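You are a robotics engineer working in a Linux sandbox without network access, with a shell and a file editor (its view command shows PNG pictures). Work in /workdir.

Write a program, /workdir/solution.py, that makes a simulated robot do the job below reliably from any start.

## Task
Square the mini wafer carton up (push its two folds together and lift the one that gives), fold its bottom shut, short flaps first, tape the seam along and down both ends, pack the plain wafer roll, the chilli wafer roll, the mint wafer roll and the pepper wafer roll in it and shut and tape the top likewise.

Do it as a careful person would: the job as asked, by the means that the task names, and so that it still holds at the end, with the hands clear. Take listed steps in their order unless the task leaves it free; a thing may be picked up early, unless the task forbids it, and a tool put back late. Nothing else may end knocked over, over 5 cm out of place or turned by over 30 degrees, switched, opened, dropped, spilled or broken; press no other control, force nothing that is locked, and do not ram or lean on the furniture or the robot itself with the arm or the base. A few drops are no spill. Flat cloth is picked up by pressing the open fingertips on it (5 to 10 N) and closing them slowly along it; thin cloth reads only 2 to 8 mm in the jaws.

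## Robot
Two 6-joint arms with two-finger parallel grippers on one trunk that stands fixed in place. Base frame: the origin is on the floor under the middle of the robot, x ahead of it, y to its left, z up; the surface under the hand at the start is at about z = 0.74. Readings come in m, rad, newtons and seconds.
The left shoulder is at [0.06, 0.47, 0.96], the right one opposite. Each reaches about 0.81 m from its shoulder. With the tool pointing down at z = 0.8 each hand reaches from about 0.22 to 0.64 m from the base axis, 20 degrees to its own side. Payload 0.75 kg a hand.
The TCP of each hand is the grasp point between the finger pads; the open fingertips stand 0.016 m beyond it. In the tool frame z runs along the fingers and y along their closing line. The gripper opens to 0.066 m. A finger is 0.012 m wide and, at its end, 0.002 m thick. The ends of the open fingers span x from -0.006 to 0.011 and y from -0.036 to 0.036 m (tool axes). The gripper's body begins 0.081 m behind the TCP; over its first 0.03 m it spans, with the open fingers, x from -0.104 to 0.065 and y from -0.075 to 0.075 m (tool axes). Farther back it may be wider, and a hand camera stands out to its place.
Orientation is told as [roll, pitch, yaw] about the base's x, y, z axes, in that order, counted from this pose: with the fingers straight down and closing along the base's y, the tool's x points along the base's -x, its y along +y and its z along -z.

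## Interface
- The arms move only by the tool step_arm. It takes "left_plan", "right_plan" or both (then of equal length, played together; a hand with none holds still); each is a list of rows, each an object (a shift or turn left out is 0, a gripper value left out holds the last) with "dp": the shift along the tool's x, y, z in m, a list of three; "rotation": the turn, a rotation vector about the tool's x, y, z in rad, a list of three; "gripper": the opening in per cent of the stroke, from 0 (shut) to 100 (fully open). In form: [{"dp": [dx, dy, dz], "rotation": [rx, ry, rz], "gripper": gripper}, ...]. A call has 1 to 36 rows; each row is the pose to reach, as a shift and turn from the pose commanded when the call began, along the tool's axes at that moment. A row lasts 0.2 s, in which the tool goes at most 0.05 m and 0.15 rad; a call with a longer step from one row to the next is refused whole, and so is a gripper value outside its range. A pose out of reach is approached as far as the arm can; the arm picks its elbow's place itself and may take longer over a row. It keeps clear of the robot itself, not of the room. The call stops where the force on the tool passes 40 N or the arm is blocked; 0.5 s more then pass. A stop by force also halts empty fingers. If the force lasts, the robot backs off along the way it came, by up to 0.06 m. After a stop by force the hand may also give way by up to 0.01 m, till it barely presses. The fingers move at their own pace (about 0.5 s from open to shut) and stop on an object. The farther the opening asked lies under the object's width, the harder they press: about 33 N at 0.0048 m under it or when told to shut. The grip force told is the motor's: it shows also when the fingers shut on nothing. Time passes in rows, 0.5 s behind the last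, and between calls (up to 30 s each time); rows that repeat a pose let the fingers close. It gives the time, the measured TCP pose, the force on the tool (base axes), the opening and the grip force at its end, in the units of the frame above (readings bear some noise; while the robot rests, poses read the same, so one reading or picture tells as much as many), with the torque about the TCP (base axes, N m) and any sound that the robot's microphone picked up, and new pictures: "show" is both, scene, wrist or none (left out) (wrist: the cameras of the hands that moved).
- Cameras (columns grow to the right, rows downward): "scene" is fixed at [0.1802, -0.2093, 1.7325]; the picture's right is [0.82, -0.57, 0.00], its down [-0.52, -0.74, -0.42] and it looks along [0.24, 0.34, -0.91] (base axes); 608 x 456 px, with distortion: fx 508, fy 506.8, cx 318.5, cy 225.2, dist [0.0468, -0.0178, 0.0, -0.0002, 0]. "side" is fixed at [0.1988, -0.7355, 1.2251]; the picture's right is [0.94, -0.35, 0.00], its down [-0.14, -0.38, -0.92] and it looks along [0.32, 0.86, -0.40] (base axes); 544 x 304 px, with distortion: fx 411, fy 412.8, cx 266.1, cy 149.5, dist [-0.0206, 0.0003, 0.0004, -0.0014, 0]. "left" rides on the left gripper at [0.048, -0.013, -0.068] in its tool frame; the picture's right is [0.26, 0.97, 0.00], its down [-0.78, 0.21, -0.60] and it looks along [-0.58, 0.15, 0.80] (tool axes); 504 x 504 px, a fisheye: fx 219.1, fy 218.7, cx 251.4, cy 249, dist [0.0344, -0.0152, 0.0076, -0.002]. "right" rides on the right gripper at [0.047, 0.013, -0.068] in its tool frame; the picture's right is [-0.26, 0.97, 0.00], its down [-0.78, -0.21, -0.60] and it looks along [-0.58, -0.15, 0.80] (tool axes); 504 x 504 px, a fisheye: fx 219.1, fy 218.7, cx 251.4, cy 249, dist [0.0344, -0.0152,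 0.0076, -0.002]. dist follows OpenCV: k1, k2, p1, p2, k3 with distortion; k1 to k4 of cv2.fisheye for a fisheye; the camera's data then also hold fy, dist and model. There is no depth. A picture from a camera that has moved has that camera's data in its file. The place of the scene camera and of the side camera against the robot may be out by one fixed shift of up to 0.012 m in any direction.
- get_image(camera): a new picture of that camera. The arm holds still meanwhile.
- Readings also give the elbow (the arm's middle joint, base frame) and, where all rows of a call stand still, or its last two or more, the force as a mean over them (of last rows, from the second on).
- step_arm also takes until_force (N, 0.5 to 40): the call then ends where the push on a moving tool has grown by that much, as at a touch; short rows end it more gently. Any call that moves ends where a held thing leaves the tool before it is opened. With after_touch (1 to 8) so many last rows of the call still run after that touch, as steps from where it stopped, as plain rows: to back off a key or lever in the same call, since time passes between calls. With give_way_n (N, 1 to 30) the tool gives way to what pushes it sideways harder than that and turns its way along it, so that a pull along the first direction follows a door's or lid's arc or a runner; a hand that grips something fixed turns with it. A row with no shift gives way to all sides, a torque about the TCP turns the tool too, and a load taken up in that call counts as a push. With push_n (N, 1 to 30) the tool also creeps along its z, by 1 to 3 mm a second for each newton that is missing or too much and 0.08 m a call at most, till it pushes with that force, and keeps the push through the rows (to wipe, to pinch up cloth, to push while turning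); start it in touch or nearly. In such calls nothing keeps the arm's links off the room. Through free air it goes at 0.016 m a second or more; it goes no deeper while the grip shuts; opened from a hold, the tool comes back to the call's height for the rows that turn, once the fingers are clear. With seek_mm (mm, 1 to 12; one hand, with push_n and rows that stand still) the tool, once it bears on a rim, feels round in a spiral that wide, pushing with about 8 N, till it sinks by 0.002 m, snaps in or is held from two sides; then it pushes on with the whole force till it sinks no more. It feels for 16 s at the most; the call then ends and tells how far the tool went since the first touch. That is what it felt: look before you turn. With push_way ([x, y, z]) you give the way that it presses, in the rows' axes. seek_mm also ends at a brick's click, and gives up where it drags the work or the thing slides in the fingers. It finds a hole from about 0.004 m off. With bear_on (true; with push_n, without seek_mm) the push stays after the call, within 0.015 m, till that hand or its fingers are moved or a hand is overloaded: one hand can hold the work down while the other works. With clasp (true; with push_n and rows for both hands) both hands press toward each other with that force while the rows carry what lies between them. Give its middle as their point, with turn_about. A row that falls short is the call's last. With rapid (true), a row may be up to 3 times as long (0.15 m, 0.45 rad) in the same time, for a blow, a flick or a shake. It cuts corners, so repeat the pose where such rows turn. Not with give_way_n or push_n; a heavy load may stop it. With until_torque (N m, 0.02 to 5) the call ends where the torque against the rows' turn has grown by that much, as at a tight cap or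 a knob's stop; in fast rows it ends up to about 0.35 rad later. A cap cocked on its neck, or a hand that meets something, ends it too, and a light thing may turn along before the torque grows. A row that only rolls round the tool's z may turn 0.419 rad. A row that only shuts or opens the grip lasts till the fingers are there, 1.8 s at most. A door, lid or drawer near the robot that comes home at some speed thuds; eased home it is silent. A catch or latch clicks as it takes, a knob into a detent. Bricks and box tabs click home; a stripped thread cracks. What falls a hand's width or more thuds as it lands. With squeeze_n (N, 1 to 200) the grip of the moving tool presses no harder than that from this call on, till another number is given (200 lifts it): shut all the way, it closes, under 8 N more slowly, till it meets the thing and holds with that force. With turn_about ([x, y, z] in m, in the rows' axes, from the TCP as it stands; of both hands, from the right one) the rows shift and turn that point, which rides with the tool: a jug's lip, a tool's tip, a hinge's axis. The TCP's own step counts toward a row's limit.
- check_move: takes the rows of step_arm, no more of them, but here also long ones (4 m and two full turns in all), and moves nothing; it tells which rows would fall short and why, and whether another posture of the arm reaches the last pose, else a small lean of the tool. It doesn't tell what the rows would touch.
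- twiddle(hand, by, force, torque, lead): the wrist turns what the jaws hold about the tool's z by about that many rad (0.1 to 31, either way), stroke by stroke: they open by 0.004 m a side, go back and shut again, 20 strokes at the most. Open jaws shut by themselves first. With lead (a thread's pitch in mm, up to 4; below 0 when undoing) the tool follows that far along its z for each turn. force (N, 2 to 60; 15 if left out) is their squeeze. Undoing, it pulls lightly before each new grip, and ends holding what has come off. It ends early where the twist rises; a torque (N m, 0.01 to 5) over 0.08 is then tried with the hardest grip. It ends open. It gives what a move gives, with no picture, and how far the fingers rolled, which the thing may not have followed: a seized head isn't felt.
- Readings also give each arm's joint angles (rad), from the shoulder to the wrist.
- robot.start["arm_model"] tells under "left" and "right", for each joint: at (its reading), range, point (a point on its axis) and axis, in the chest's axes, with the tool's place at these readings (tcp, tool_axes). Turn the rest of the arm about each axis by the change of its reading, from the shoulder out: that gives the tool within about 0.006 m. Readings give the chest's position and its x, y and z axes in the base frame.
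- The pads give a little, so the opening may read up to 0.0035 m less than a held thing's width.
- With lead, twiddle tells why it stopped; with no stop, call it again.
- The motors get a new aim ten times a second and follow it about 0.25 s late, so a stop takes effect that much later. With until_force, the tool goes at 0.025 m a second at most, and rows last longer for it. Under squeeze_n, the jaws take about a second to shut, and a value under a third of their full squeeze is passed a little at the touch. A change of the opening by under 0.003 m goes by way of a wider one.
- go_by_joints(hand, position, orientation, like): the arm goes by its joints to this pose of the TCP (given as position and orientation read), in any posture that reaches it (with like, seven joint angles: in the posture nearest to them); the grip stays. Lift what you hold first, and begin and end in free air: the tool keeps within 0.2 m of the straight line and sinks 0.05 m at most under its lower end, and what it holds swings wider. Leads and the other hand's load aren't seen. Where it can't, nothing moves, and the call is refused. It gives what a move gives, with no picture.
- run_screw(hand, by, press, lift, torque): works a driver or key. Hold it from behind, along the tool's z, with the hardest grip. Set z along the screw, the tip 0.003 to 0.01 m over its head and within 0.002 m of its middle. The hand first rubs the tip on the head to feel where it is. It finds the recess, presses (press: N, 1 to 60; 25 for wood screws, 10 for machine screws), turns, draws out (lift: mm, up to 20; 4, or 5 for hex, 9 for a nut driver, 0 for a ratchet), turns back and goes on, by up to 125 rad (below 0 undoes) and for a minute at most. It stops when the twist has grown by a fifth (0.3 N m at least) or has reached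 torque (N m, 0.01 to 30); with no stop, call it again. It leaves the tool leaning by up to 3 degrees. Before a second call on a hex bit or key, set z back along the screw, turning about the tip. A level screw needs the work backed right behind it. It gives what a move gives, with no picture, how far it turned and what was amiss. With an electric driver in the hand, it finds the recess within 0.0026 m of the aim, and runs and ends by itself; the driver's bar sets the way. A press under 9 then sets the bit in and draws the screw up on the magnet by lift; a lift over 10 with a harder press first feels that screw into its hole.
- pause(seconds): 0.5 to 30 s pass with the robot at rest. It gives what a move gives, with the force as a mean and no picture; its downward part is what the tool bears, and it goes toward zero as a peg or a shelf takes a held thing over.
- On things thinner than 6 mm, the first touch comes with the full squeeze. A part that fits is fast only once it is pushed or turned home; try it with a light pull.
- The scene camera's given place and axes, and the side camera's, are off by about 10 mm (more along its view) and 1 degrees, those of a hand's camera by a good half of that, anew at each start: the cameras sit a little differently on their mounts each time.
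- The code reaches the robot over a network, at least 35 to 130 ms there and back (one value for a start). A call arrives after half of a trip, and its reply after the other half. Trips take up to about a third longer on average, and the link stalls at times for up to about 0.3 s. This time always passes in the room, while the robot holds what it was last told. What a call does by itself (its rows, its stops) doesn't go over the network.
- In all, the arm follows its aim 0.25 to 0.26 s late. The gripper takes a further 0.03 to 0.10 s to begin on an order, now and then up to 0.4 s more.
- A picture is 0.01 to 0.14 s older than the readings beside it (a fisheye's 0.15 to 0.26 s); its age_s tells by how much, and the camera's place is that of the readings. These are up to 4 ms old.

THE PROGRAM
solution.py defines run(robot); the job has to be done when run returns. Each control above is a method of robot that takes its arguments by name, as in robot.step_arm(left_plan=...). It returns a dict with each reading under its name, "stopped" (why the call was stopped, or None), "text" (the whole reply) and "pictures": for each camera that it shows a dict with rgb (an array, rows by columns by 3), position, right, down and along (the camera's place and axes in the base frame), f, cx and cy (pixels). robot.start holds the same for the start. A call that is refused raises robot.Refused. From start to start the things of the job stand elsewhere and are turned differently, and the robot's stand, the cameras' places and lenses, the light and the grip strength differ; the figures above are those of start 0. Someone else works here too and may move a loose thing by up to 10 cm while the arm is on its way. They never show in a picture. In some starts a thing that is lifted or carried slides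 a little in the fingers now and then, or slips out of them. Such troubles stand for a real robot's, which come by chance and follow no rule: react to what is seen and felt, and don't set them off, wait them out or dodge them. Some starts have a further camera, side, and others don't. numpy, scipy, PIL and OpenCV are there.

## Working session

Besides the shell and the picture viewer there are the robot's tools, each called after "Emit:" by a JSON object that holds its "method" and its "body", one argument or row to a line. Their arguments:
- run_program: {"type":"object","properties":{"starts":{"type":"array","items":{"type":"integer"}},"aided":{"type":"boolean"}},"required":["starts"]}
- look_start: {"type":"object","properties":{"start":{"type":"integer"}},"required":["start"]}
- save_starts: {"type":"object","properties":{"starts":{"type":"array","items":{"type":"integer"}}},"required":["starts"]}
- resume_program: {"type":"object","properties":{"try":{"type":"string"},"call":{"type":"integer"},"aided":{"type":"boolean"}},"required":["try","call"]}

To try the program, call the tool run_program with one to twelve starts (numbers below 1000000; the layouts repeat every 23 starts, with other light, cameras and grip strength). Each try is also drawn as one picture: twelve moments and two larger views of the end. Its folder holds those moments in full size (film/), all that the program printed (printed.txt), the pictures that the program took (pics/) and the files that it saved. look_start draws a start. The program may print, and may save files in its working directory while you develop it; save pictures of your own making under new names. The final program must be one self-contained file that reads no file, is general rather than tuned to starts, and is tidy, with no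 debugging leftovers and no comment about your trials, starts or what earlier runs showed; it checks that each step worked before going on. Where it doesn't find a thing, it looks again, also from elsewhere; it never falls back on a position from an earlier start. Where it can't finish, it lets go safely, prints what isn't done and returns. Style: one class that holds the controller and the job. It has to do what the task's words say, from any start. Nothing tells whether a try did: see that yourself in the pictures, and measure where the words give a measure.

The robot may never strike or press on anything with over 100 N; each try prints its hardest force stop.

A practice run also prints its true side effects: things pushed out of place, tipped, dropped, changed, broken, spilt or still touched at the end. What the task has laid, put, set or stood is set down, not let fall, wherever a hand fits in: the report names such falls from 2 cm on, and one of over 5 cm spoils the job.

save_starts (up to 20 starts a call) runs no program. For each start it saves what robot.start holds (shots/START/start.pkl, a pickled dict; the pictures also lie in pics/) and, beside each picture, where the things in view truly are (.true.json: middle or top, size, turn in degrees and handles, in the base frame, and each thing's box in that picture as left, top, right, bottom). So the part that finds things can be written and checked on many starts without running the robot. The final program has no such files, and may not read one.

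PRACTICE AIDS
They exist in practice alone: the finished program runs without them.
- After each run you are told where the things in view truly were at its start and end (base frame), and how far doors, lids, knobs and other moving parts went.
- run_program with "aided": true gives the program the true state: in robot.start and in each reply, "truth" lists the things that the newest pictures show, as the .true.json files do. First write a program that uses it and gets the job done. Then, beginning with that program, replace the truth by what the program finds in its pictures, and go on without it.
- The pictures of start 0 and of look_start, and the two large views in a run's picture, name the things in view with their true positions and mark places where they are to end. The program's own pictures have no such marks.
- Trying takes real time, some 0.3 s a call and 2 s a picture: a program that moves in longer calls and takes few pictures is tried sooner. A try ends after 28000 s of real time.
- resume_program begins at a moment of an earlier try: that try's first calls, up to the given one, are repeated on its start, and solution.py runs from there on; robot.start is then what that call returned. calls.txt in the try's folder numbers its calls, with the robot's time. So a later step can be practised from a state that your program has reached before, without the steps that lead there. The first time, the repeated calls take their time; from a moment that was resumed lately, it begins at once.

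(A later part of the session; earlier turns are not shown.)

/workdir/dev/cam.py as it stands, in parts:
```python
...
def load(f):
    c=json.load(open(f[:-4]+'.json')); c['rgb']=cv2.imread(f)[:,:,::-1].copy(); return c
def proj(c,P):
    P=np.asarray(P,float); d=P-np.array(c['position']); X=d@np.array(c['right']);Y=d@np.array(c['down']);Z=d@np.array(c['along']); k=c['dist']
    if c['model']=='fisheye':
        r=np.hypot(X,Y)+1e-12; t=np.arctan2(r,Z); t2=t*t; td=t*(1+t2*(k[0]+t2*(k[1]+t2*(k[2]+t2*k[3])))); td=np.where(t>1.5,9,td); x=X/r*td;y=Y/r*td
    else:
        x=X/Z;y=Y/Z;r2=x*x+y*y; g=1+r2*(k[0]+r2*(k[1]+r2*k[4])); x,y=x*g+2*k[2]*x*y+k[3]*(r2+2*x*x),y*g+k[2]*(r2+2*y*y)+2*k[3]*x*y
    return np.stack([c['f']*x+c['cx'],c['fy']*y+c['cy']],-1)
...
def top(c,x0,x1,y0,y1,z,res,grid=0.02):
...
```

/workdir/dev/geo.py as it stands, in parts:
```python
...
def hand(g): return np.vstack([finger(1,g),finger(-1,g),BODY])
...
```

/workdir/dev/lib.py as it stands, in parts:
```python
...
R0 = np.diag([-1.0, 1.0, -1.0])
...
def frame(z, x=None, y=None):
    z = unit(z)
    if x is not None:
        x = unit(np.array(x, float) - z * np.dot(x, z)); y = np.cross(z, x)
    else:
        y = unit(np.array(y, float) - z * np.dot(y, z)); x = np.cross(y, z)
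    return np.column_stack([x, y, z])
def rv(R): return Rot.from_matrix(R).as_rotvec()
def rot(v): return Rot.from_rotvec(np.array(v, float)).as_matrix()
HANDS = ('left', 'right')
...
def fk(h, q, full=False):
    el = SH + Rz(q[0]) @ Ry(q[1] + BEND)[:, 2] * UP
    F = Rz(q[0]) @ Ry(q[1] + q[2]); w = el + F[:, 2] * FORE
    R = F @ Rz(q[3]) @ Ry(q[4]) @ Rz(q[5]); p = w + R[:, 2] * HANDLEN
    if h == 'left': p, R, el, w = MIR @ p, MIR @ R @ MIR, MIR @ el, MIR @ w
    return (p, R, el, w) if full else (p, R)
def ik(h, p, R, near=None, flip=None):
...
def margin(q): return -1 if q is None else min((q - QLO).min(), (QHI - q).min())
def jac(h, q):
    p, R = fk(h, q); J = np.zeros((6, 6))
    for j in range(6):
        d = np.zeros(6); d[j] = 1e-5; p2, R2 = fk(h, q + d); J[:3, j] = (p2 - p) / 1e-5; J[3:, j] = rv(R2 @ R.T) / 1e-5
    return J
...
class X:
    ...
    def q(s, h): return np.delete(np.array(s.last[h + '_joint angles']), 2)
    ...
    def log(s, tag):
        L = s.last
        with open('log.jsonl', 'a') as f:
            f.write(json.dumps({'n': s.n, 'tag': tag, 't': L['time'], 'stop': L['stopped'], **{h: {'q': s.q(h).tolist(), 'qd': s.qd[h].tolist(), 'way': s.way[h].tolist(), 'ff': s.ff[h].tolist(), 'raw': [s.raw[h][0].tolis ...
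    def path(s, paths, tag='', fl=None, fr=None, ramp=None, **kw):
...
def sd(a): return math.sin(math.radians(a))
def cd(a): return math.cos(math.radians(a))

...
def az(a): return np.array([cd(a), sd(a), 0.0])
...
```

Emit:
{"method": "run_program", "body": {
  "starts": [15,8,2],
  "aided": true
}}

```text
start 15: the program ran to its end; ended at 208 s after 166 calls; force stops 0; side effects: none; picture: runs/063_start15/film.png
truly, at the start (base frame, m): mini wafer carton middle [0.365, 0.032, 0.742], turned -90.0 degrees; plain wafer roll middle [0.25, 0.27, 0.765], turned -88.0 degrees; mini wafer carton inside top [0.33, 0.032, 0.816], turned -90.0 degrees; chilli wafer roll middle [0.336, 0.262, 0.765], turned -93.0 degrees; mint wafer roll middle [0.422, 0.27, 0.765], turned -89.0 degrees; pepper wafer roll middle [0.508, 0.262, 0.765], turned -92.0 degrees; mini wafer carton front bottom flap middle [0.287, 0.032, 0.742], turned to 0.0 degrees (shut 90.0, open 0.0); mini wafer carton back bottom flap middle [0.287, -0.112, 0.751], turned to 0.0 degrees (shut 90.0, open 0.0); mini wafer carton left bottom flap middle [0.291, 0.08, 0.748], turned to 0.0 degrees (shut 90.0, open 0.0); mini wafer carton back wall middle [0.365, -0.112, 0.751], turned to 178.0 degrees (shut 90.0, open 0.0); mini wafer carton left wall middle [0.365, 0.08, 0.748], turned to 2.0 degrees (shut 90.0, open 0.0); mini wafer carton front top flap middle [0.443, 0.032, 0.742], turned to 0.0 degrees (shut 90.0, open 0.0); mini wafer carton back top flap middle [0.443, -0.112, 0.751], turned to 0.0 degrees (shut 90.0, open 0.0); mini wafer carton left top flap middle [0.439, 0.08, 0.748], turned to 0.0 degrees (shut 90.0, open 0.0)
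truly, at the end (base frame, m): mini wafer carton middle [0.365, 0.032, 0.742], turned -90.0 degrees; plain wafer roll middle [0.25, 0.27, 0.765], turned -88.0 degrees; mini wafer carton inside top [0.33, 0.032, 0.816], turned -90.0 degrees; chilli wafer roll middle [0.336, 0.262, 0.765], turned -93.0 degrees; mint wafer roll middle [0.422, 0.27, 0.765], turned -89.0 degrees; pepper wafer roll middle [0.508, 0.262, 0.765], turned -92.0 degrees; red tape gun middle [0.384, -0.376, 0.769], turned 10.0 degrees
truly, parts that move: mini wafer carton front bottom flap turns from 90 (shut) to 0 (open) degrees: 0 at the start, 0 to 0 on the way, 0 at the end; mini wafer carton back bottom flap turns from 90 (shut) to 0 (open) degrees: 0 at the start, 0 to 0 on the way, 0 at the end; mini wafer carton left bottom flap turns from 90 (shut) to 0 (open) degrees: 0 at the start, 0 to 0 on the way, 0 at the end; mini wafer carton back wall turns from 90 (shut) to 0 (open) degrees: 178 at the start, 178 to 178 on the way, 178 at the end; mini wafer carton left wall turns from 90 (shut) to 0 (open) degrees: 2 at the start, 2 to 2 on the way, 2 at the end; mini wafer carton front top flap turns from 90 (shut) to 0 (open) degrees: 0 at the start, 0 to 0 on the way, 0 at the end; mini wafer carton back top flap turns from 90 (shut) to 0 (open) degrees: 0 at the start, 0 to 0 on the way, 0 at the end; mini wafer carton left top flap turns from 90 (shut) to 0 (open) degrees: 0 at the start, 0 to 0 on the way, 0 at the end
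#166  walls r/b/l ?/?/? bottom f/b/l/r ?/?/?/? top f/b/l/r ?/?/?/? | C [0.365, 0.032, 0.742] yaw -90.0 tilt 0

start 8: the program ran to its end; ended at 215 s after 166 calls; force stops 0; side effects: none; picture: runs/063_start8/film.png
truly, at the start (base frame, m): mini wafer carton middle [0.365, 0.032, 0.742], turned -90.0 degrees; plain wafer roll middle [0.25, 0.27, 0.765], turned -88.0 degrees; mini wafer carton inside top [0.33, 0.032, 0.816], turned -90.0 degrees; chilli wafer roll middle [0.336, 0.262, 0.765], turned -93.0 degrees; mint wafer roll middle [0.422, 0.27, 0.765], turned -89.0 degrees; pepper wafer roll middle [0.508, 0.262, 0.765], turned -92.0 degrees; mini wafer carton front bottom flap middle [0.287, 0.032, 0.742], turned to 0.0 degrees (shut 90.0, open 0.0); mini wafer carton left bottom flap middle [0.291, 0.08, 0.748], turned to 0.0 degrees (shut 90.0, open 0.0); mini wafer carton back bottom flap middle [0.287, -0.112, 0.751], turned to 0.0 degrees (shut 90.0, open 0.0); mini wafer carton left wall middle [0.365, 0.08, 0.748], turned to 2.0 degrees (shut 90.0, open 0.0); mini wafer carton back wall middle [0.365, -0.112, 0.751], turned to 178.0 degrees (shut 90.0, open 0.0); mini wafer carton front top flap middle [0.443, 0.032, 0.742], turned to 0.0 degrees (shut 90.0, open 0.0); mini wafer carton left top flap middle [0.439, 0.08, 0.748], turned to 0.0 degrees (shut 90.0, open 0.0); mini wafer carton back top flap middle [0.443, -0.112, 0.751], turned to 0.0 degrees (shut 90.0, open 0.0); red tape gun middle [0.384, -0.376, 0.769], turned 10.0 degrees
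truly, at the end (base frame, m): mini wafer carton middle [0.365, 0.032, 0.742], turned -90.0 degrees; plain wafer roll middle [0.25, 0.27, 0.765], turned -88.0 degrees; mini wafer carton inside top [0.33, 0.032, 0.816], turned -90.0 degrees; chilli wafer roll middle [0.336, 0.262, 0.765], turned -93.0 degrees; mint wafer roll middle [0.422, 0.27, 0.765], turned -89.0 degrees; pepper wafer roll middle [0.508, 0.262, 0.765], turned -92.0 degrees; red tape gun middle [0.384, -0.376, 0.769], turned 10.0 degrees
truly, parts that move: mini wafer carton front bottom flap turns from 90 (shut) to 0 (open) degrees: 0 at the start, 0 to 0 on the way, 0 at the end; mini wafer carton left bottom flap turns from 90 (shut) to 0 (open) degrees: 0 at the start, 0 to 0 on the way, 0 at the end; mini wafer carton back bottom flap turns from 90 (shut) to 0 (open) degrees: 0 at the start, 0 to 0 on the way, 0 at the end; mini wafer carton left wall turns from 90 (shut) to 0 (open) degrees: 2 at the start, 2 to 2 on the way, 2 at the end; mini wafer carton back wall turns from 90 (shut) to 0 (open) degrees: 178 at the start, 178 to 178 on the way, 178 at the end; mini wafer carton front top flap turns from 90 (shut) to 0 (open) degrees: 0 at the start, 0 to 0 on the way, 0 at the end; mini wafer carton left top flap turns from 90 (shut) to 0 (open) degrees: 0 at the start, 0 to 0 on the way, 0 at the end; mini wafer carton back top flap turns from 90 (shut) to 0 (open) degrees: 0 at the start, 0 to 0 on the way, 0 at the end
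#166  walls r/b/l ?/?/? bottom f/b/l/r ?/?/?/? top f/b/l/r ?/?/?/? | C [0.365, 0.032, 0.742] yaw -90.0 tilt 0

start 2: the program ran to its end; ended at 206 s after 166 calls; force stops 0; side effects: none; picture: runs/063_start2/film.png
truly, at the start (base frame, m): mini wafer carton middle [0.383, 0.056, 0.742], turned -93.0 degrees; plain wafer roll middle [0.294, 0.248, 0.765], turned -81.0 degrees; mini wafer carton inside top [0.348, 0.058, 0.816], turned -93.0 degrees; chilli wafer roll middle [0.374, 0.277, 0.765], turned -94.0 degrees; mint wafer roll middle [0.474, 0.311, 0.765], turned -102.0 degrees; pepper wafer roll middle [0.571, 0.319, 0.765], turned -104.0 degrees; mini wafer carton front bottom flap middle [0.305, 0.06, 0.742], turned to 0.0 degrees (shut 90.0, open 0.0); mini wafer carton left bottom flap middle [0.311, 0.107, 0.748], turned to 0.0 degrees (shut 90.0, open 0.0); mini wafer carton back bottom flap middle [0.299, -0.085, 0.751], turned to 0.0 degrees (shut 90.0, open 0.0); mini wafer carton left wall middle [0.385, 0.104, 0.748], turned to 2.0 degrees (shut 90.0, open 0.0); mini wafer carton back wall middle [0.376, -0.089, 0.751], turned to 178.0 degrees (shut 90.0, open 0.0); mini wafer carton right bottom flap middle [0.3, -0.133, 0.744], turned to -0.0 degrees (shut 90.0, open 0.0); mini wafer carton front top flap middle [0.46, 0.052, 0.742], turned to 0.0 degrees (shut 90.0, open 0.0); mini wafer carton right wall middle [0.374, -0.137, 0.744], turned to 2.0 degrees (shut 90.0, open 0.0); mini wafer carton left top flap middle [0.459, 0.1, 0.748], turned to 0.0 degrees (shut 90.0, open 0.0); mini wafer carton back top flap middle [0.454, -0.092, 0.751], turned to 0.0 degrees (shut 90.0, open 0.0)
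truly, at the end (base frame, m): plain wafer roll middle [0.294, 0.248, 0.765], turned -81.0 degrees; mini wafer carton inside top [0.348, 0.058, 0.816], turned -93.0 degrees; chilli wafer roll middle [0.374, 0.277, 0.765], turned -94.0 degrees; mint wafer roll middle [0.474, 0.311, 0.765], turned -102.0 degrees; pepper wafer roll middle [0.571, 0.319, 0.765], turned -104.0 degrees; red tape gun middle [0.434, -0.376, 0.769], turned 10.0 degrees
truly, parts that move: mini wafer carton front bottom flap turns from 90 (shut) to 0 (open) degrees: 0 at the start, 0 to 0 on the way, 0 at the end; mini wafer carton left bottom flap turns from 90 (shut) to 0 (open) degrees: 0 at the start, 0 to 0 on the way, 0 at the end; mini wafer carton back bottom flap turns from 90 (shut) to 0 (open) degrees: 0 at the start, 0 to 0 on the way, 0 at the end; mini wafer carton left wall turns from 90 (shut) to 0 (open) degrees: 2 at the start, 2 to 2 on the way, 2 at the end; mini wafer carton back wall turns from 90 (shut) to 0 (open) degrees: 178 at the start, 178 to 178 on the way, 178 at the end; mini wafer carton right bottom flap turns from 90 (shut) to 0 (open) degrees: -0 at the start, -0 to -0 on the way, -0 at the end; mini wafer carton front top flap turns from 90 (shut) to 0 (open) degrees: 0 at the start, 0 to 0 on the way, 0 at the end; mini wafer carton right wall turns from 90 (shut) to 0 (open) degrees: 2 at the start, 2 to 2 on the way, 2 at the end
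#166  walls r/b/l ?/?/? bottom f/b/l/r ?/?/?/? top f/b/l/r ?/?/?/?
```

```bash
cd /workdir && ls runs/063_start15/pics | head -5 && cat runs/063_start15/pics/$(ls runs/063_start15/pics | sed -n 3p) | tr -d ' \n' | cut -c1-600; echo; cat > /tmp/v.py <<'E'
import sys,glob; sys.path.insert(0,'/workdir/dev')
from cam import *; from lib import *
F=sorted(glob.glob('runs/063_start8/pics/*_right.png'))[::10]+sorted(glob.glob('runs/063_start8/pics/*_left.png'))[::10]; ims=[]
for f in F[:8]:
    c=load(f); ims.append(top(c,0.15,0.95,-0.45,0.40,0.75,0.0025,0))
cv2.imwrite('/tmp/a.png',np.vstack([np.hstack(ims[:4]),np.hstack(ims[4:])]))
E
python /tmp/v.py
```

```text
000_left.json
000_left.png
000_right.json
000_right.png
000_scene.json
{"position":[0.2427,-0.0019,1.1173],"right":[0.2538,0.9671,-0.0139],"down":[0.7797,-0.1961,0.5947],"along":[0.5725,-0.1617,-0.8038],"f":219.1,"cx":251.4,"cy":249.0,"fy":218.7,"dist":[0.0344,-0.0152,0.0076,-0.002],"model":"fisheye","age_s":0.171}
```

View /tmp/a.png

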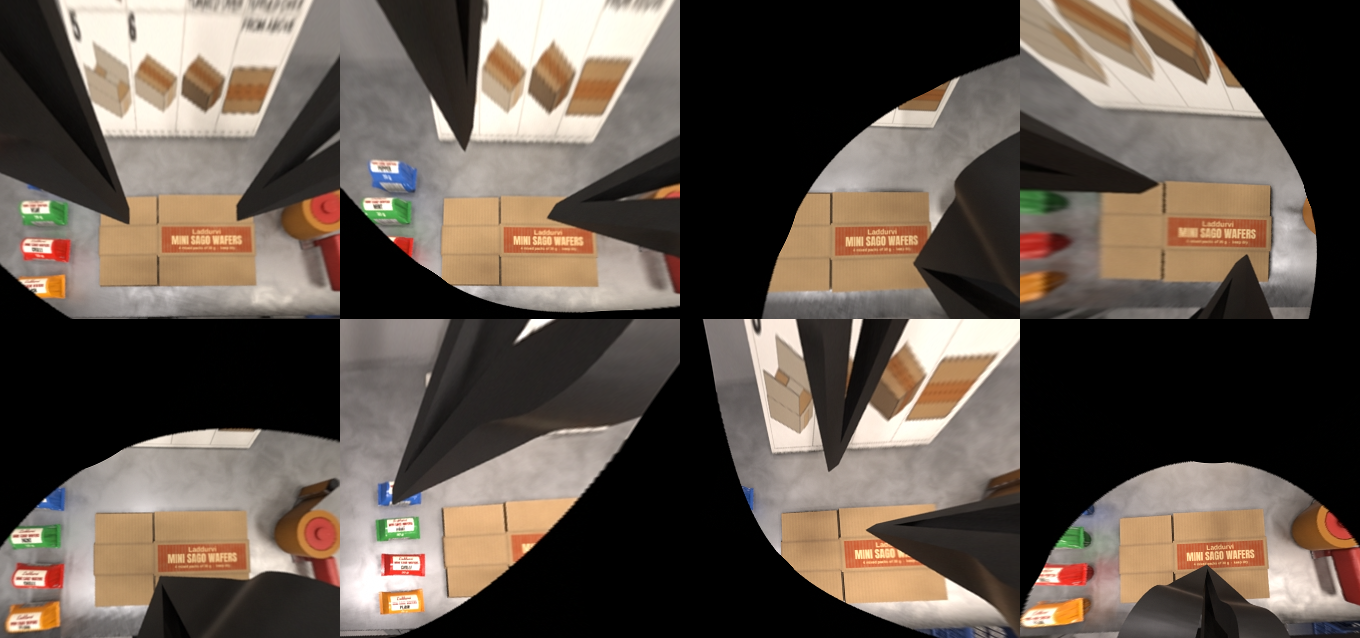

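```bash
cd /workdir && cat > dev/sfm.py <<'E'
import sys,glob,json,pickle; sys.path.insert(0,'/workdir/dev')
from cam import *; from lib import *
from scipy import sparse
PL=[(np.array([0.66,0.42,0.75]),-EY,-EX,880,500),(np.array([0.66+0.4*cd(50),0.35,0.74+0.4*sd(50)]),-EY,-np.array([cd(50),0,sd(50)]),700,420)]
sift=cv2.SIFT_create(contrastThreshold=0.03)
def feats(c):
    out=[]; g=cv2.cvtColor(c['rgb'],cv2.COLOR_RGB2GRAY); A=np.array([c['right'],c['down'],c['along']])
    ok=cv2.erode((cv2.morphologyEx(g,cv2.MORPH_CLOSE,np.ones((7,7),np.uint8))>60).astype(np.uint8),np.ones((7,7),np.uint8))
    for o,eu,ev,w,h in PL:
        U,V=np.meshgrid(np.arange(w),np.arange(h)); P=o+U[...,None]*0.001*eu+V[...,None]*0.001*ev; uv=proj(c,P).astype(np.float32)
        im=cv2.remap(g,uv[...,0],uv[...,1],cv2.INTER_CUBIC); m=cv2.remap(ok,uv[...,0],uv[...,1],cv2.INTER_NEAREST)
        K=sift.detect(im,m); K=list({(round(k.pt[0],1),round(k.pt[1],1)):k for k in K if k.size<14}.values())
        for k in K: k.angle=0
        K,D=sift.compute(im,K)
        if not K: out.append(None); continue
        xy=np.array([k.pt for k in K])-0.25; P=o+xy[:,:1]*0.001*eu+xy[:,1:]*0.001*ev; d=(P-c['position'])@A.T
        D=np.sqrt(D/D.sum(1,keepdims=True)); out.append((xy,D,d/np.linalg.norm(d,axis=1)[:,None],P))
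    return out
def match(a,b):
    S=a[1]@b[1].T; S[np.linalg.norm(a[0][:,None]-b[0][None],axis=2)>60]=0
    j=S.argmax(1); i=np.arange(len(j)); s=S[i,j]; mut=S.argmax(0)[j]==i; S[i,j]=0
    k=mut&(1-s<0.6*(1-S.max(1)))&(s>0.88)
    if k.sum()<10: return []
    Hm,inl=cv2.findHomography(a[0][i[k]],b[0][j[k]],cv2.RANSAC,3.0)
    if Hm is None or inl.sum()<10: return []
    inl=inl[:,0]>0; return list(zip(i[k][inl],j[k][inl]))
def tracks(FT):
    obs=[]; pts=[]
    for pl in range(2):
        par={}
        def find(a):
            while par.setdefault(a,a)!=a: par[a]=par[par[a]]; a=par[a]
            return a
        for m in range(len(FT)):
            for n in range(m):
                if FT[m][pl] is None or FT[n][pl] is None: continue
                for i,j in match(FT[m][pl],FT[n][pl]): par[find((m,i))]=find((n,j))
        G={}
        for a in par: G.setdefault(find(a),[]).append(a)
        for g in G.values():
            v=[a[0] for a in g]; g=[a for a in g if v.count(a[0])==1]
            if len(g)<3: continue
            for m,i in g: obs.append((m,len(pts),*FT[m][pl][2][i]))
            pts.append(np.median([FT[m][pl][3][i] for m,i in g],0))
    return np.array(obs),np.array(pts)
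def views(run):
    L=[json.loads(l) for l in open(run+'/log.jsonl')]; V=[]
    for f in sorted(glob.glob(run+'/pics/*.png')):
        h=f[:-4].split('_')[-1]
        if h not in HANDS or '/000_' in f: continue
        c=load(f); e=min(L,key=lambda e:np.linalg.norm(fk(h,np.array(e[h]['q']))[0]+fk(h,np.array(e[h]['q']))[1]@[0.048,0.013*(1 if h=='right' else -1),-0.068]-c['position']))
        c.update(h=h,q=np.array(e[h]['q']),way=np.array(e[h]['way']),g=e[h]['g'],file=f); V.append(c)
    return V
if __name__=='__main__':
    for run in sys.argv[1:]:
        V=views(run); t=time.time(); FT=[feats(c) for c in V]; obs,pts=tracks(FT); print(run,len(obs),len(pts),time.time()-t,np.bincount(obs[:,0].astype(int)))
        pickle.dump((V,obs,pts),open(run+'/sfm.pkl','wb'))
E
python dev/sfm.py runs/063_start15 runs/063_start8 runs/063_start2
```

```text
runs/063_start15 28695 1941 39.92909288406372 [498 502 419 241 468 441 286 361 485 368 274 438 243 351 249 409 287 295 338 219 427 559 239 282 272 236 182 257 195 249 223 158 342 319 404 224 454 363 287
 198 477 634 597 381 362 410 453 266 389 313 177 417 457 437 532 400 277 255 149 278 288 263 225 293 314 570 509 541 512 446 523 386 315 218 262 527 496 478
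 490 336]
runs/063_start8 24235 1430 30.125669717788696 [412 421 377 252 397 371 267 323 387 323 263 387 193 253 241 378 264 265 307 178 387 503 156 274 202 181 129 184 161 189 224 159 234 278 335 193 363 332 227
 188 395 434 422 428 284 357 306 333 330 284 192 415 364 314 380 352 188 223 176 267 240 228 163 274 319 457 258 432 393 394 465 343 242 175 235 502 459 413
 381 260]
runs/063_start2 22615 1430 33.08866286277771 [335 357 306 212 422 285 221 348 300 226 174 313 217 331 271 364 210 248 247 182 256 417 129 234 186 154 127 153 127 173 195 120 250 266 298 176 289 340 285
 141 372 390 384 427 288 327 250 321 262 264 207 417 373 281 403 352 179 231 200 248 231 237 190 246 380 448 318 481 381 300 445 440 245 158 213 450 471 379
 323 218]
```

```bash
cd /workdir && cat > dev/ba.py <<'E'
import sys,pickle; sys.path.insert(0,'/workdir/dev')
from lib import *
from scipy import sparse
def skew(v):
    S=np.zeros(v.shape[:-1]+(3,3)); S[...,0,1]=-v[...,2]; S[...,0,2]=v[...,1]; S[...,1,0]=v[...,2]; S[...,1,2]=-v[...,0]; S[...,2,0]=-v[...,1]; S[...,2,1]=v[...,0]; return S
def normal(poses,obs,X,scale,sig=0.002):
    """reduced normal equations in the cameras' (shift, turn about the camera), world axes"""
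    v=obs[:,0].astype(int); j=obs[:,1].astype(int); n=len(poses); m=len(X)
    C=np.array([p[0] for p in poses])[v]; A=np.array([p[1] for p in poses])[v]; d=np.einsum('nij,nj->ni',A,obs[:,2:])
    e=X[j]-C; L=np.linalg.norm(e,axis=1)[:,None]; e/=L; r=e-d; err=np.linalg.norm(r,axis=1); w=1/np.sqrt(1+(err/scale)**2)/sig
    Jx=(np.eye(3)-e[:,:,None]*e[:,None,:])/L[:,:,None]; Jc=np.concatenate([-Jx,skew(d)],2)*w[:,None,None]; Jx=Jx*w[:,None,None]; r=r*w[:,None]
    N=len(v); mk=lambda B,c,nc: sparse.bsr_matrix((B,c,np.arange(N+1)),shape=(3*N,nc*B.shape[2])).tocsr()
    JC,JX=mk(Jc,v,n),mk(Jx,j,m); Hx=np.zeros((m,3,3)); np.add.at(Hx,j,np.einsum('nki,nkj->nij',Jx,Jx)); Hi=sparse.bsr_matrix((np.linalg.inv(Hx+np.eye(3)*400),np.arange(m),np.arange(m+1)))
    W=JC.T@JX; gx=JX.T@r.ravel(); WH=W@Hi
    return (JC.T@JC-WH@W.T).toarray(), JC.T@r.ravel()-WH@gx, lambda dc: -(Hi@(gx+W.T@dc)).reshape(-1,3), err
if __name__=='__main__':
  for run in sys.argv[1:]:
    V,obs,X=pickle.load(open(run+'/sfm.pkl','rb')); P0=[(np.array(c['position']),Rot.from_matrix(np.column_stack([c['right'],c['down'],c['along']])).as_matrix()) for c in V]; P=list(P0)
    pr=np.tile([1/0.015**2]*3+[1/0.06**2]*3,len(V))
    for it,s in enumerate([0.1,0.05,0.02,0.01,0.005,0.003,0.003,0.003,0.003,0.003]):
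        H,g,back,err=normal(P,obs,X,s); x=np.concatenate([np.r_[p[0]-a[0],rv(p[1]@a[1].T)] for p,a in zip(P,P0)])
        dc=-np.linalg.solve(H+np.diag(pr),g+pr*x); X=X+back(dc); P=[(p[0]+d[:3],rot(d[3:])@p[1]) for p,d in zip(P,dc.reshape(-1,6))]
    x=x.reshape(-1,6); print(run,'px',np.percentile(err,[50,90])*219)
    for h in HANDS:
        k=[c['h']==h for c in V]; print(h,'pos rms mm',x[k,:3].std(0)*1000,'rot rms deg',np.degrees(np.sqrt((x[k,3:]**2).mean(0))))
    pickle.dump((V,obs,X,P,H,g),open(run+'/ba.pkl','wb'))
E
python dev/ba.py runs/063_start15 runs/063_start8 runs/063_start2
cat > dev/fit.py <<'E'
import sys,pickle; sys.path.insert(0,'/workdir/dev')
from lib import *
from scipy.optimize import least_squares
def mount(c):
    p,R=fk(c['h'],c['q']); return R.T@(np.array(c['position'])-p),R.T@np.column_stack([c['right'],c['down'],c['along']])
def grav(h,q):
    def U(q):
        p,R,el,w=fk(h,q,True); s=np.array([0.06,0,0.96]); return 9.81*(0.8*(s[2]+0.65*(el[2]-s[2]))+0.75*(el[2]+0.6*(w[2]-el[2]))+0.75*(w+R@[-0.014,0,0.065])[2])
    return np.array([-(U(q+np.eye(6)[j]*1e-4)-U(q))/1e-4 for j in range(6)])
if __name__=='__main__':
  for run in sys.argv[1:]:
    V,obs,X,P,H,g=pickle.load(open(run+'/ba.pkl','rb')); M={h:[np.mean([mount(c)[k] for c in V if c['h']==h],0) for k in (0,1)] for h in HANDS}
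    for h in HANDS: M[h][1]=Rot.from_matrix(M[h][1]).as_matrix()
    for c in V: c['tau']=grav(c['h'],c['q'])
    for name,terms in (('offs',[]),('flex',[lambda c:c['tau']]),('flex+lash',[lambda c:c['tau'],lambda c:np.tanh(c['tau']/0.01)]),('flex+way',[lambda c:c['tau'],lambda c:c['way']]),('flex+gain',[lambda c:c['tau'],lambda c:c['q']-[0.7,0.5,1.2,0,1.2,0]])):
        n=12+6*len(terms)
        def res(t):
            out=[]; W=rot(t[-7:-4]); O=np.array([0.4,0,0.75])
            for c,(p,A) in zip(V,P):
                a=t[:n] if c['h']=='left' else t[n:2*n]; q=c['q']+a[:6]+sum(a[12+6*k:18+6*k]*f(c) for k,f in enumerate(terms))
                tp,R=fk(c['h'],q); m=M[c['h']]
                out.append(np.r_[(O+t[-4:-1]+(1+t[-1])*W@(p-O)-tp-R@(m[0]+a[6:9]))*1000,rv(W@A@(R@rot(a[9:12])@m[1]).T)*250])
            return np.r_[np.ravel(out),t[:-7]*np.tile(np.r_[[20]*6,[200]*3,[100]*3,[20]*(n-12)],2)]
        s=least_squares(res,np.zeros(2*n+7)); r=s.fun[:6*len(V)].reshape(-1,6); print(run[-7:],name,'rms mm',r[:,:3].std().round(2),'deg',(r[:,3:].std()/250*57.3).round(2),'scale',s.x[-1].round(4))
        if name!='offs':
          for k in (0,1): print('    ',np.round(s.x[k*n:k*n+n]*1000).astype(int).reshape(-1,6).tolist())
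E
python dev/fit.py runs/063_start15 runs/063_start8
```

```text
runs/063_start15 px [0.1883 0.7   ]
left pos rms mm [6.3682 5.558  5.2649] rot rms deg [1.9218 1.7977 2.3295]
right pos rms mm [4.4419 4.9731 2.3143] rot rms deg [1.7659 1.5051 2.3779]
runs/063_start8 px [0.1746 0.6063]
left pos rms mm [7.1535 6.82   4.7751] rot rms deg [0.9934 0.6472 1.5745]
right pos rms mm [3.9992 4.2283 3.4039] rot rms deg [1.5123 1.1792 1.4528]
runs/063_start2 px [0.1778 0.6566]
left pos rms mm [10.1858 10.2162  5.1769] rot rms deg [3.4043 0.9372 4.2068]
right pos rms mm [4.0566 5.3492 3.6055] rot rms deg [3.7453 1.1036 4.9404]
start15 offs rms mm 0.69 deg 0.11 scale -0.0499
start15 flex rms mm 0.67 deg 0.11 scale -0.0499
     [[14, 2, 7, -54, 24, -26], [-4, 6, 0, -6, -13, 0], [0, 0, -3, -3, 6, 5]]
     [[-4, 1, -7, 16, 23, -43], [-2, 2, -3, 11, -2, -2], [0, 0, 0, -6, -5, -2]]
start15 flex+lash rms mm 0.67 deg 0.11 scale -0.0499
     [[14, 1, 4, -54, 24, -26], [-4, 6, 0, -6, -13, 0], [0, 0, -3, -5, 9, -3], [0, 1, 4, 0, -1, 0]]
     [[-4, 1, -4, 16, 23, -43], [-2, 2, -3, 11, -2, -2], [0, 0, 0, -5, -10, -6], [0, 1, -4, 0, 1, 0]]
start15 flex+way rms mm 0.66 deg 0.11 scale -0.0502
     [[14, 4, 8, -54, 24, -26], [-4, 6, 0, -6, -13, 0], [0, 0, -4, -3, 6, 2], [0, 0, 0, 0, 1, 1]]
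     [[-4, 1, -6, 16, 23, -43], [-2, 2, -3, 11, -2, -2], [0, 0, 0, -6, -4, -3], [0, 0, 0, 0, 0, 0]]
start15 flex+gain rms mm 0.66 deg 0.1 scale -0.0487
     [[13, -5, 5, -54, 25, -26], [-4, 6, 0, -6, -13, 0], [0, 1, -3, -5, 9, 1], [2, 0, 3, -1, 4, 1]]
     [[-4, 10, -18, 17, 23, -43], [-1, 2, -3, 11, -2, -2], [0, -1, 3, -3, -4, -1], [-1, 8, 4, 1, 3, 0]]
_start8 offs rms mm 0.54 deg 0.1 scale -0.0344
_start8 flex rms mm 0.51 deg 0.1 scale -0.0342
     [[17, 4, 8, -38, -19, -19], [5, 1, -1, -4, -4, 0], [0, 0, -2, 4, 1, 1]]
     [[14, 17, -5, -43, -3, 18], [0, 2, 7, -12, -14, 0], [0, -1, -1, -7, 0, 0]]
_start8 flex+lash rms mm 0.51 deg 0.1 scale -0.0342
     [[17, 2, 4, -38, -19, -19], [5, 1, -1, -4, -4, 0], [0, 0, -2, 5, 3, -8], [0, 2, 4, 0, -1, 0]]
     [[14, 8, -3, -43, -3, 18], [0, 2, 7, -12, -14, 0], [0, -1, -1, -9, 1, -15], [0, 8, -3, 0, 0, 1]]
_start8 flex+way rms mm 0.51 deg 0.09 scale -0.034
     [[17, 4, 7, -38, -19, -19], [5, 1, -1, -4, -5, 0], [0, 0, -2, 5, 1, 2], [0, 0, 0, 0, 0, 0]]
     [[14, 17, -6, -43, -3, 18], [0, 2, 7, -12, -14, 0], [0, -1, 0, -7, -1, 0], [0, 0, 0, 0, 0, 0]]
_start8 flex+gain rms mm 0.47 deg 0.09 scale -0.0327
     [[16, 2, -5, -39, -18, -20], [5, 1, -1, -4, -5, 0], [0, 0, 1, 7, 2, -8], [0, 4, 6, 1, 4, 0]]
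     [[14, 12, -18, -44, -2, 18], [0, 2, 6, -12, -15, 0], [0, 1, 2, 8, 6, 0], [-1, 0, 7, 6, 7, 0]]
```

```bash
cd /workdir && cat > /tmp/d.py <<'E'
import sys; sys.path.insert(0,'/workdir/dev')
from lib import *; from geo import *
rng=np.random.default_rng(2); H=hand(0.066)[::3]
CP={'right':np.array([0.047,0.013,-0.068]),'left':np.array([0.048,-0.013,-0.068])}
CA=np.column_stack([[-0.26,0.97,0],[-0.78,-0.21,-0.6],[-0.58,-0.15,0.8]])
def safe(q,zmin=0.85):
    p,R,el,w=fk('right',q,True); P=p+H@R.T
    return P[:,2].min()>zmin and P[:,0].max()<0.58 and (P[P[:,0]<0.19,2].min() if (P[:,0]<0.19).any() else 1)>0.9 and P[:,1].max()<0.2
def sees(q):
    p,R=fk('right',q); c=p+R@CP['right']; n=[]
    for T in ([[x,y,0.75] for x in (0.3,0.38,0.48) for y in (-0.17,-0.06,0.06,0.17)],[[0.68+t*0.64,y,0.76+t*0.77] for t in (0,0.1,0.2) for y in (-0.15,0,0.15)]):
        d=(np.array(T)-c)@R; e=d/np.linalg.norm(d,axis=1)[:,None]; k=e@CA; n.append(((k[:,2]>0.5)&((k[:,1]<0.0)|(abs(k[:,0])<0.25))&(np.linalg.norm(d,axis=1)<0.55)).mean())
    return n
Q=[]
while len(Q)<500:
    t=rng.uniform(0,55); a=rng.uniform(0,360); R=frame(az(a)*sd(t)-Z*cd(t),x=az(rng.uniform(0,360))+1e-3); p=rng.uniform([0.2,-0.35,0.88],[0.52,0.12,1.08]); q=ik('right',p,R)
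    if margin(q)>0.15 and q[2]>0.45 and safe(q) and q[4]>0.25 and abs(q[3])<1.6:
        s=sees(q)
        if s[0]>0.7: Q.append(q)
def J(h,q):
    p,R=fk(h,q); c=p+R@CP[h]; j=jac(h,q); M=np.zeros((6,31)); o=0 if h=='left' else 12
    M[:3,o:o+6]=j[:3]+np.cross(j[3:].T,c-p).T; M[3:,o:o+6]=j[3:]; M[:3,o+6:o+9]=R; M[3:,o+9:o+12]=R
    d=c-[0.4,0,0.75]; M[:3,24:27]=np.eye(3); M[:3,27:30]=np.cross(np.eye(3),d).T; M[3:,27:30]=np.eye(3); M[:3,30]=d
    M[:3]/=0.0007; M[3:]/=0.002; return M.T@M
I=[J('left',q)+J('right',q) for q in Q]; P0=np.diag(1/np.array(([0.02]*3+[0.05]*3+[0.004]*3+[0.009]*3)*2+[1]*7)**2)
W=np.zeros((31,31)); n=0
while n<200:
    R=frame(az(rng.uniform(0,360))*sd(t:=rng.uniform(0,60))-Z*cd(t),x=az(rng.uniform(0,360))+1e-3); q=ik('right',rng.uniform([0.25,-0.3,0.76],[0.5,0.05,0.92]),R)
    if margin(q)>0.05: j=jac('right',q)[:3]; W[12:18,12:18]+=j.T@j/200; n+=1
f=lambda M: math.sqrt(np.trace(np.linalg.solve(M,W)))*1000
for N in (4,5,6,8):
    S=list(rng.choice(len(Q),N))
    for it in range(4):
        for k in range(N):
            B=P0+sum(I[s] for i,s in enumerate(S) if i!=k); S[k]=int(np.argmin([f(B+m) for m in I]))
    print(N,f(P0+sum(I[s] for s in S)))
    if N==6:
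        import itertools
        home=ik('right',[0.3,-0.42,1.05],R0)
        o=min(itertools.permutations(S),key=lambda o: sum(np.abs(a-b).max()+10*(not all(safe(a+(b-a)*s,0.84) for s in np.linspace(0,1,8))) for a,b in zip([home]+[Q[i] for i in o],[Q[i] for i in o]+[home])))
        for i in o: print('  ',np.round(Q[i],2).tolist(),np.round(fk('right',Q[i])[0],2),np.round(sees(Q[i]),2))
E
python /tmp/d.py
```

```text
4 0.9104988376372076
5 0.8071793671404934
6 0.727218622254979
   [-0.07, 0.44, 1.82, 1.02, 1.16, -1.89] [ 0.49 -0.34  0.89] [0.75 0.33]
   [1.33, -0.23, 2.15, -0.96, 0.85, -2.74] [ 0.27 -0.15  1.04] [0.92 0.  ]
   [1.52, 0.97, 0.56, -0.65, 1.82, -0.33] [0.2  0.06 0.93] [1. 0.]
   [1.36, -0.01, 2.26, -1.29, 0.82, 0.33] [ 0.27 -0.14  0.95] [0.83 0.33]
   [0.84, 1.03, 0.5, 0.61, 1.59, 1.85] [0.37 0.05 0.91] [0.75 0.  ]
   [-0.01, 0.05, 2.11, 1.01, 1.28, 2.09] [ 0.38 -0.31  0.97] [0.75 0.  ]
8 0.6188056152342373
```

```bash
cd /workdir && cat > /tmp/c.py <<'E'
import sys,pickle; sys.path.insert(0,'/workdir/dev')
from cam import *; from lib import *
ims=[]
for run in ('063_start15','063_start8','063_start2'):
    V=pickle.load(open(f'runs/{run}/ba.pkl','rb'))[0]
    for k in (3,52):
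        im=cv2.GaussianBlur(V[k]['rgb'].astype(np.float32),(0,0),0.8)+8; L=np.log(im); a=L[...,0]-L[...,1]; b=L[...,1]-L[...,2]; m=(im.min(2)>70)&(abs(a)<0.12)&(abs(b)<0.15)
        a0,b0=np.median(a[m]),np.median(b[m]); print(run,V[k]['h'],a0,b0); a-=a0; b-=b0; ok=im.max(2)>50
        Hh=np.histogram2d(b[ok],a[ok],bins=[150,150],range=[[-1,2],[-1,2]])[0]; Hh=np.clip(np.log1p(Hh)*45,0,255).astype(np.uint8); Hh=cv2.applyColorMap(cv2.resize(Hh,(300,300),interpolation=0),cv2.COLORMAP_INFERNO)
        Hh[::50,::3]=160; Hh[::3,::50]=160; Hh[100]=255; Hh[:,100]=255
        ims.append(np.vstack([cv2.resize(V[k]['rgb'][:,:,::-1],(300,300),interpolation=cv2.INTER_AREA),Hh]))
cv2.imwrite('/tmp/a.png',np.hstack(ims[:5]))
E
python /tmp/c.py; cat shots/6/pics/000_right.true.json | python -c "
import json,sys
L=json.load(sys.stdin); L=L['things'] if isinstance(L,dict) else L
for t in L:
    if 'flap' not in t['name']: print({k:v for k,v in t.items() if k!='box'})"
```

```text
063_start15 right 0.03053236 0.052663326
063_start15 left 0.080546856 0.10546255
063_start8 right 0.040102005 0.02767229
063_start8 left 0.06937456 0.04820609
063_start2 right 0.07467365 0.05909443
063_start2 left 0.10347891 0.07378483
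{'name': 'mini wafer carton', 'centre': [0.478, 0.049, 0.742], 'size': [0.24, 0.081, 0.004], 'yaw': -107.0, 'tilt': 0, 'foot_top_z': [0.74, 0.743]}
{'name': 'plain wafer roll', 'centre': [0.341, 0.245, 0.765], 'size': [0.102, 0.052, 0.05], 'yaw': -95.0, 'tilt': 0, 'foot_top_z': [0.74, 0.79]}
{'name': 'mini wafer carton inside', 'top': [0.445, 0.059, 0.816], 'size': [0.228, 0.133], 'yaw': -107.0}
{'name': 'chilli wafer roll', 'centre': [0.451, 0.276, 0.765], 'size': [0.102, 0.052, 0.05], 'yaw': -87.0, 'tilt': 0, 'foot_top_z': [0.74, 0.79]}
{'name': 'mint wafer roll', 'centre': [0.522, 0.27, 0.765], 'size': [0.102, 0.052, 0.05], 'yaw': -89.0, 'tilt': 0, 'foot_top_z': [0.74, 0.79]}
{'name': 'pepper wafer roll', 'centre': [0.626, 0.236, 0.765], 'size': [0.102, 0.052, 0.05], 'yaw': -108.0, 'tilt': 0, 'foot_top_z': [0.74, 0.79]}
{'name': 'mini wafer carton back wall', 'centre': [0.435, -0.089, 0.751], 'moves': 'turns', 'axis': [-0.95, 0.3, 0.0], 'pivot': [0.4, -0.204, 0.749], 'now': 178.0, 'shut_open': [90.0, 0.0]}
{'name': 'mini wafer carton left wall', 'centre': [0.492, 0.095, 0.748], 'moves': 'turns', 'axis': [-0.95, 0.3, 0.0], 'pivot': [0.471, 0.025, 0.749], 'now': 2.0, 'shut_open': [90.0, 0.0]}
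{'name': 'red tape gun', 'centre': [0.484, -0.376, 0.769], 'size': [0.307, 0.125, 0.058], 'yaw': 10.0, 'tilt': 0, 'foot_top_z': [0.74, 0.798], 'handles': [[0.395, -0.409, 0.769]]}
```

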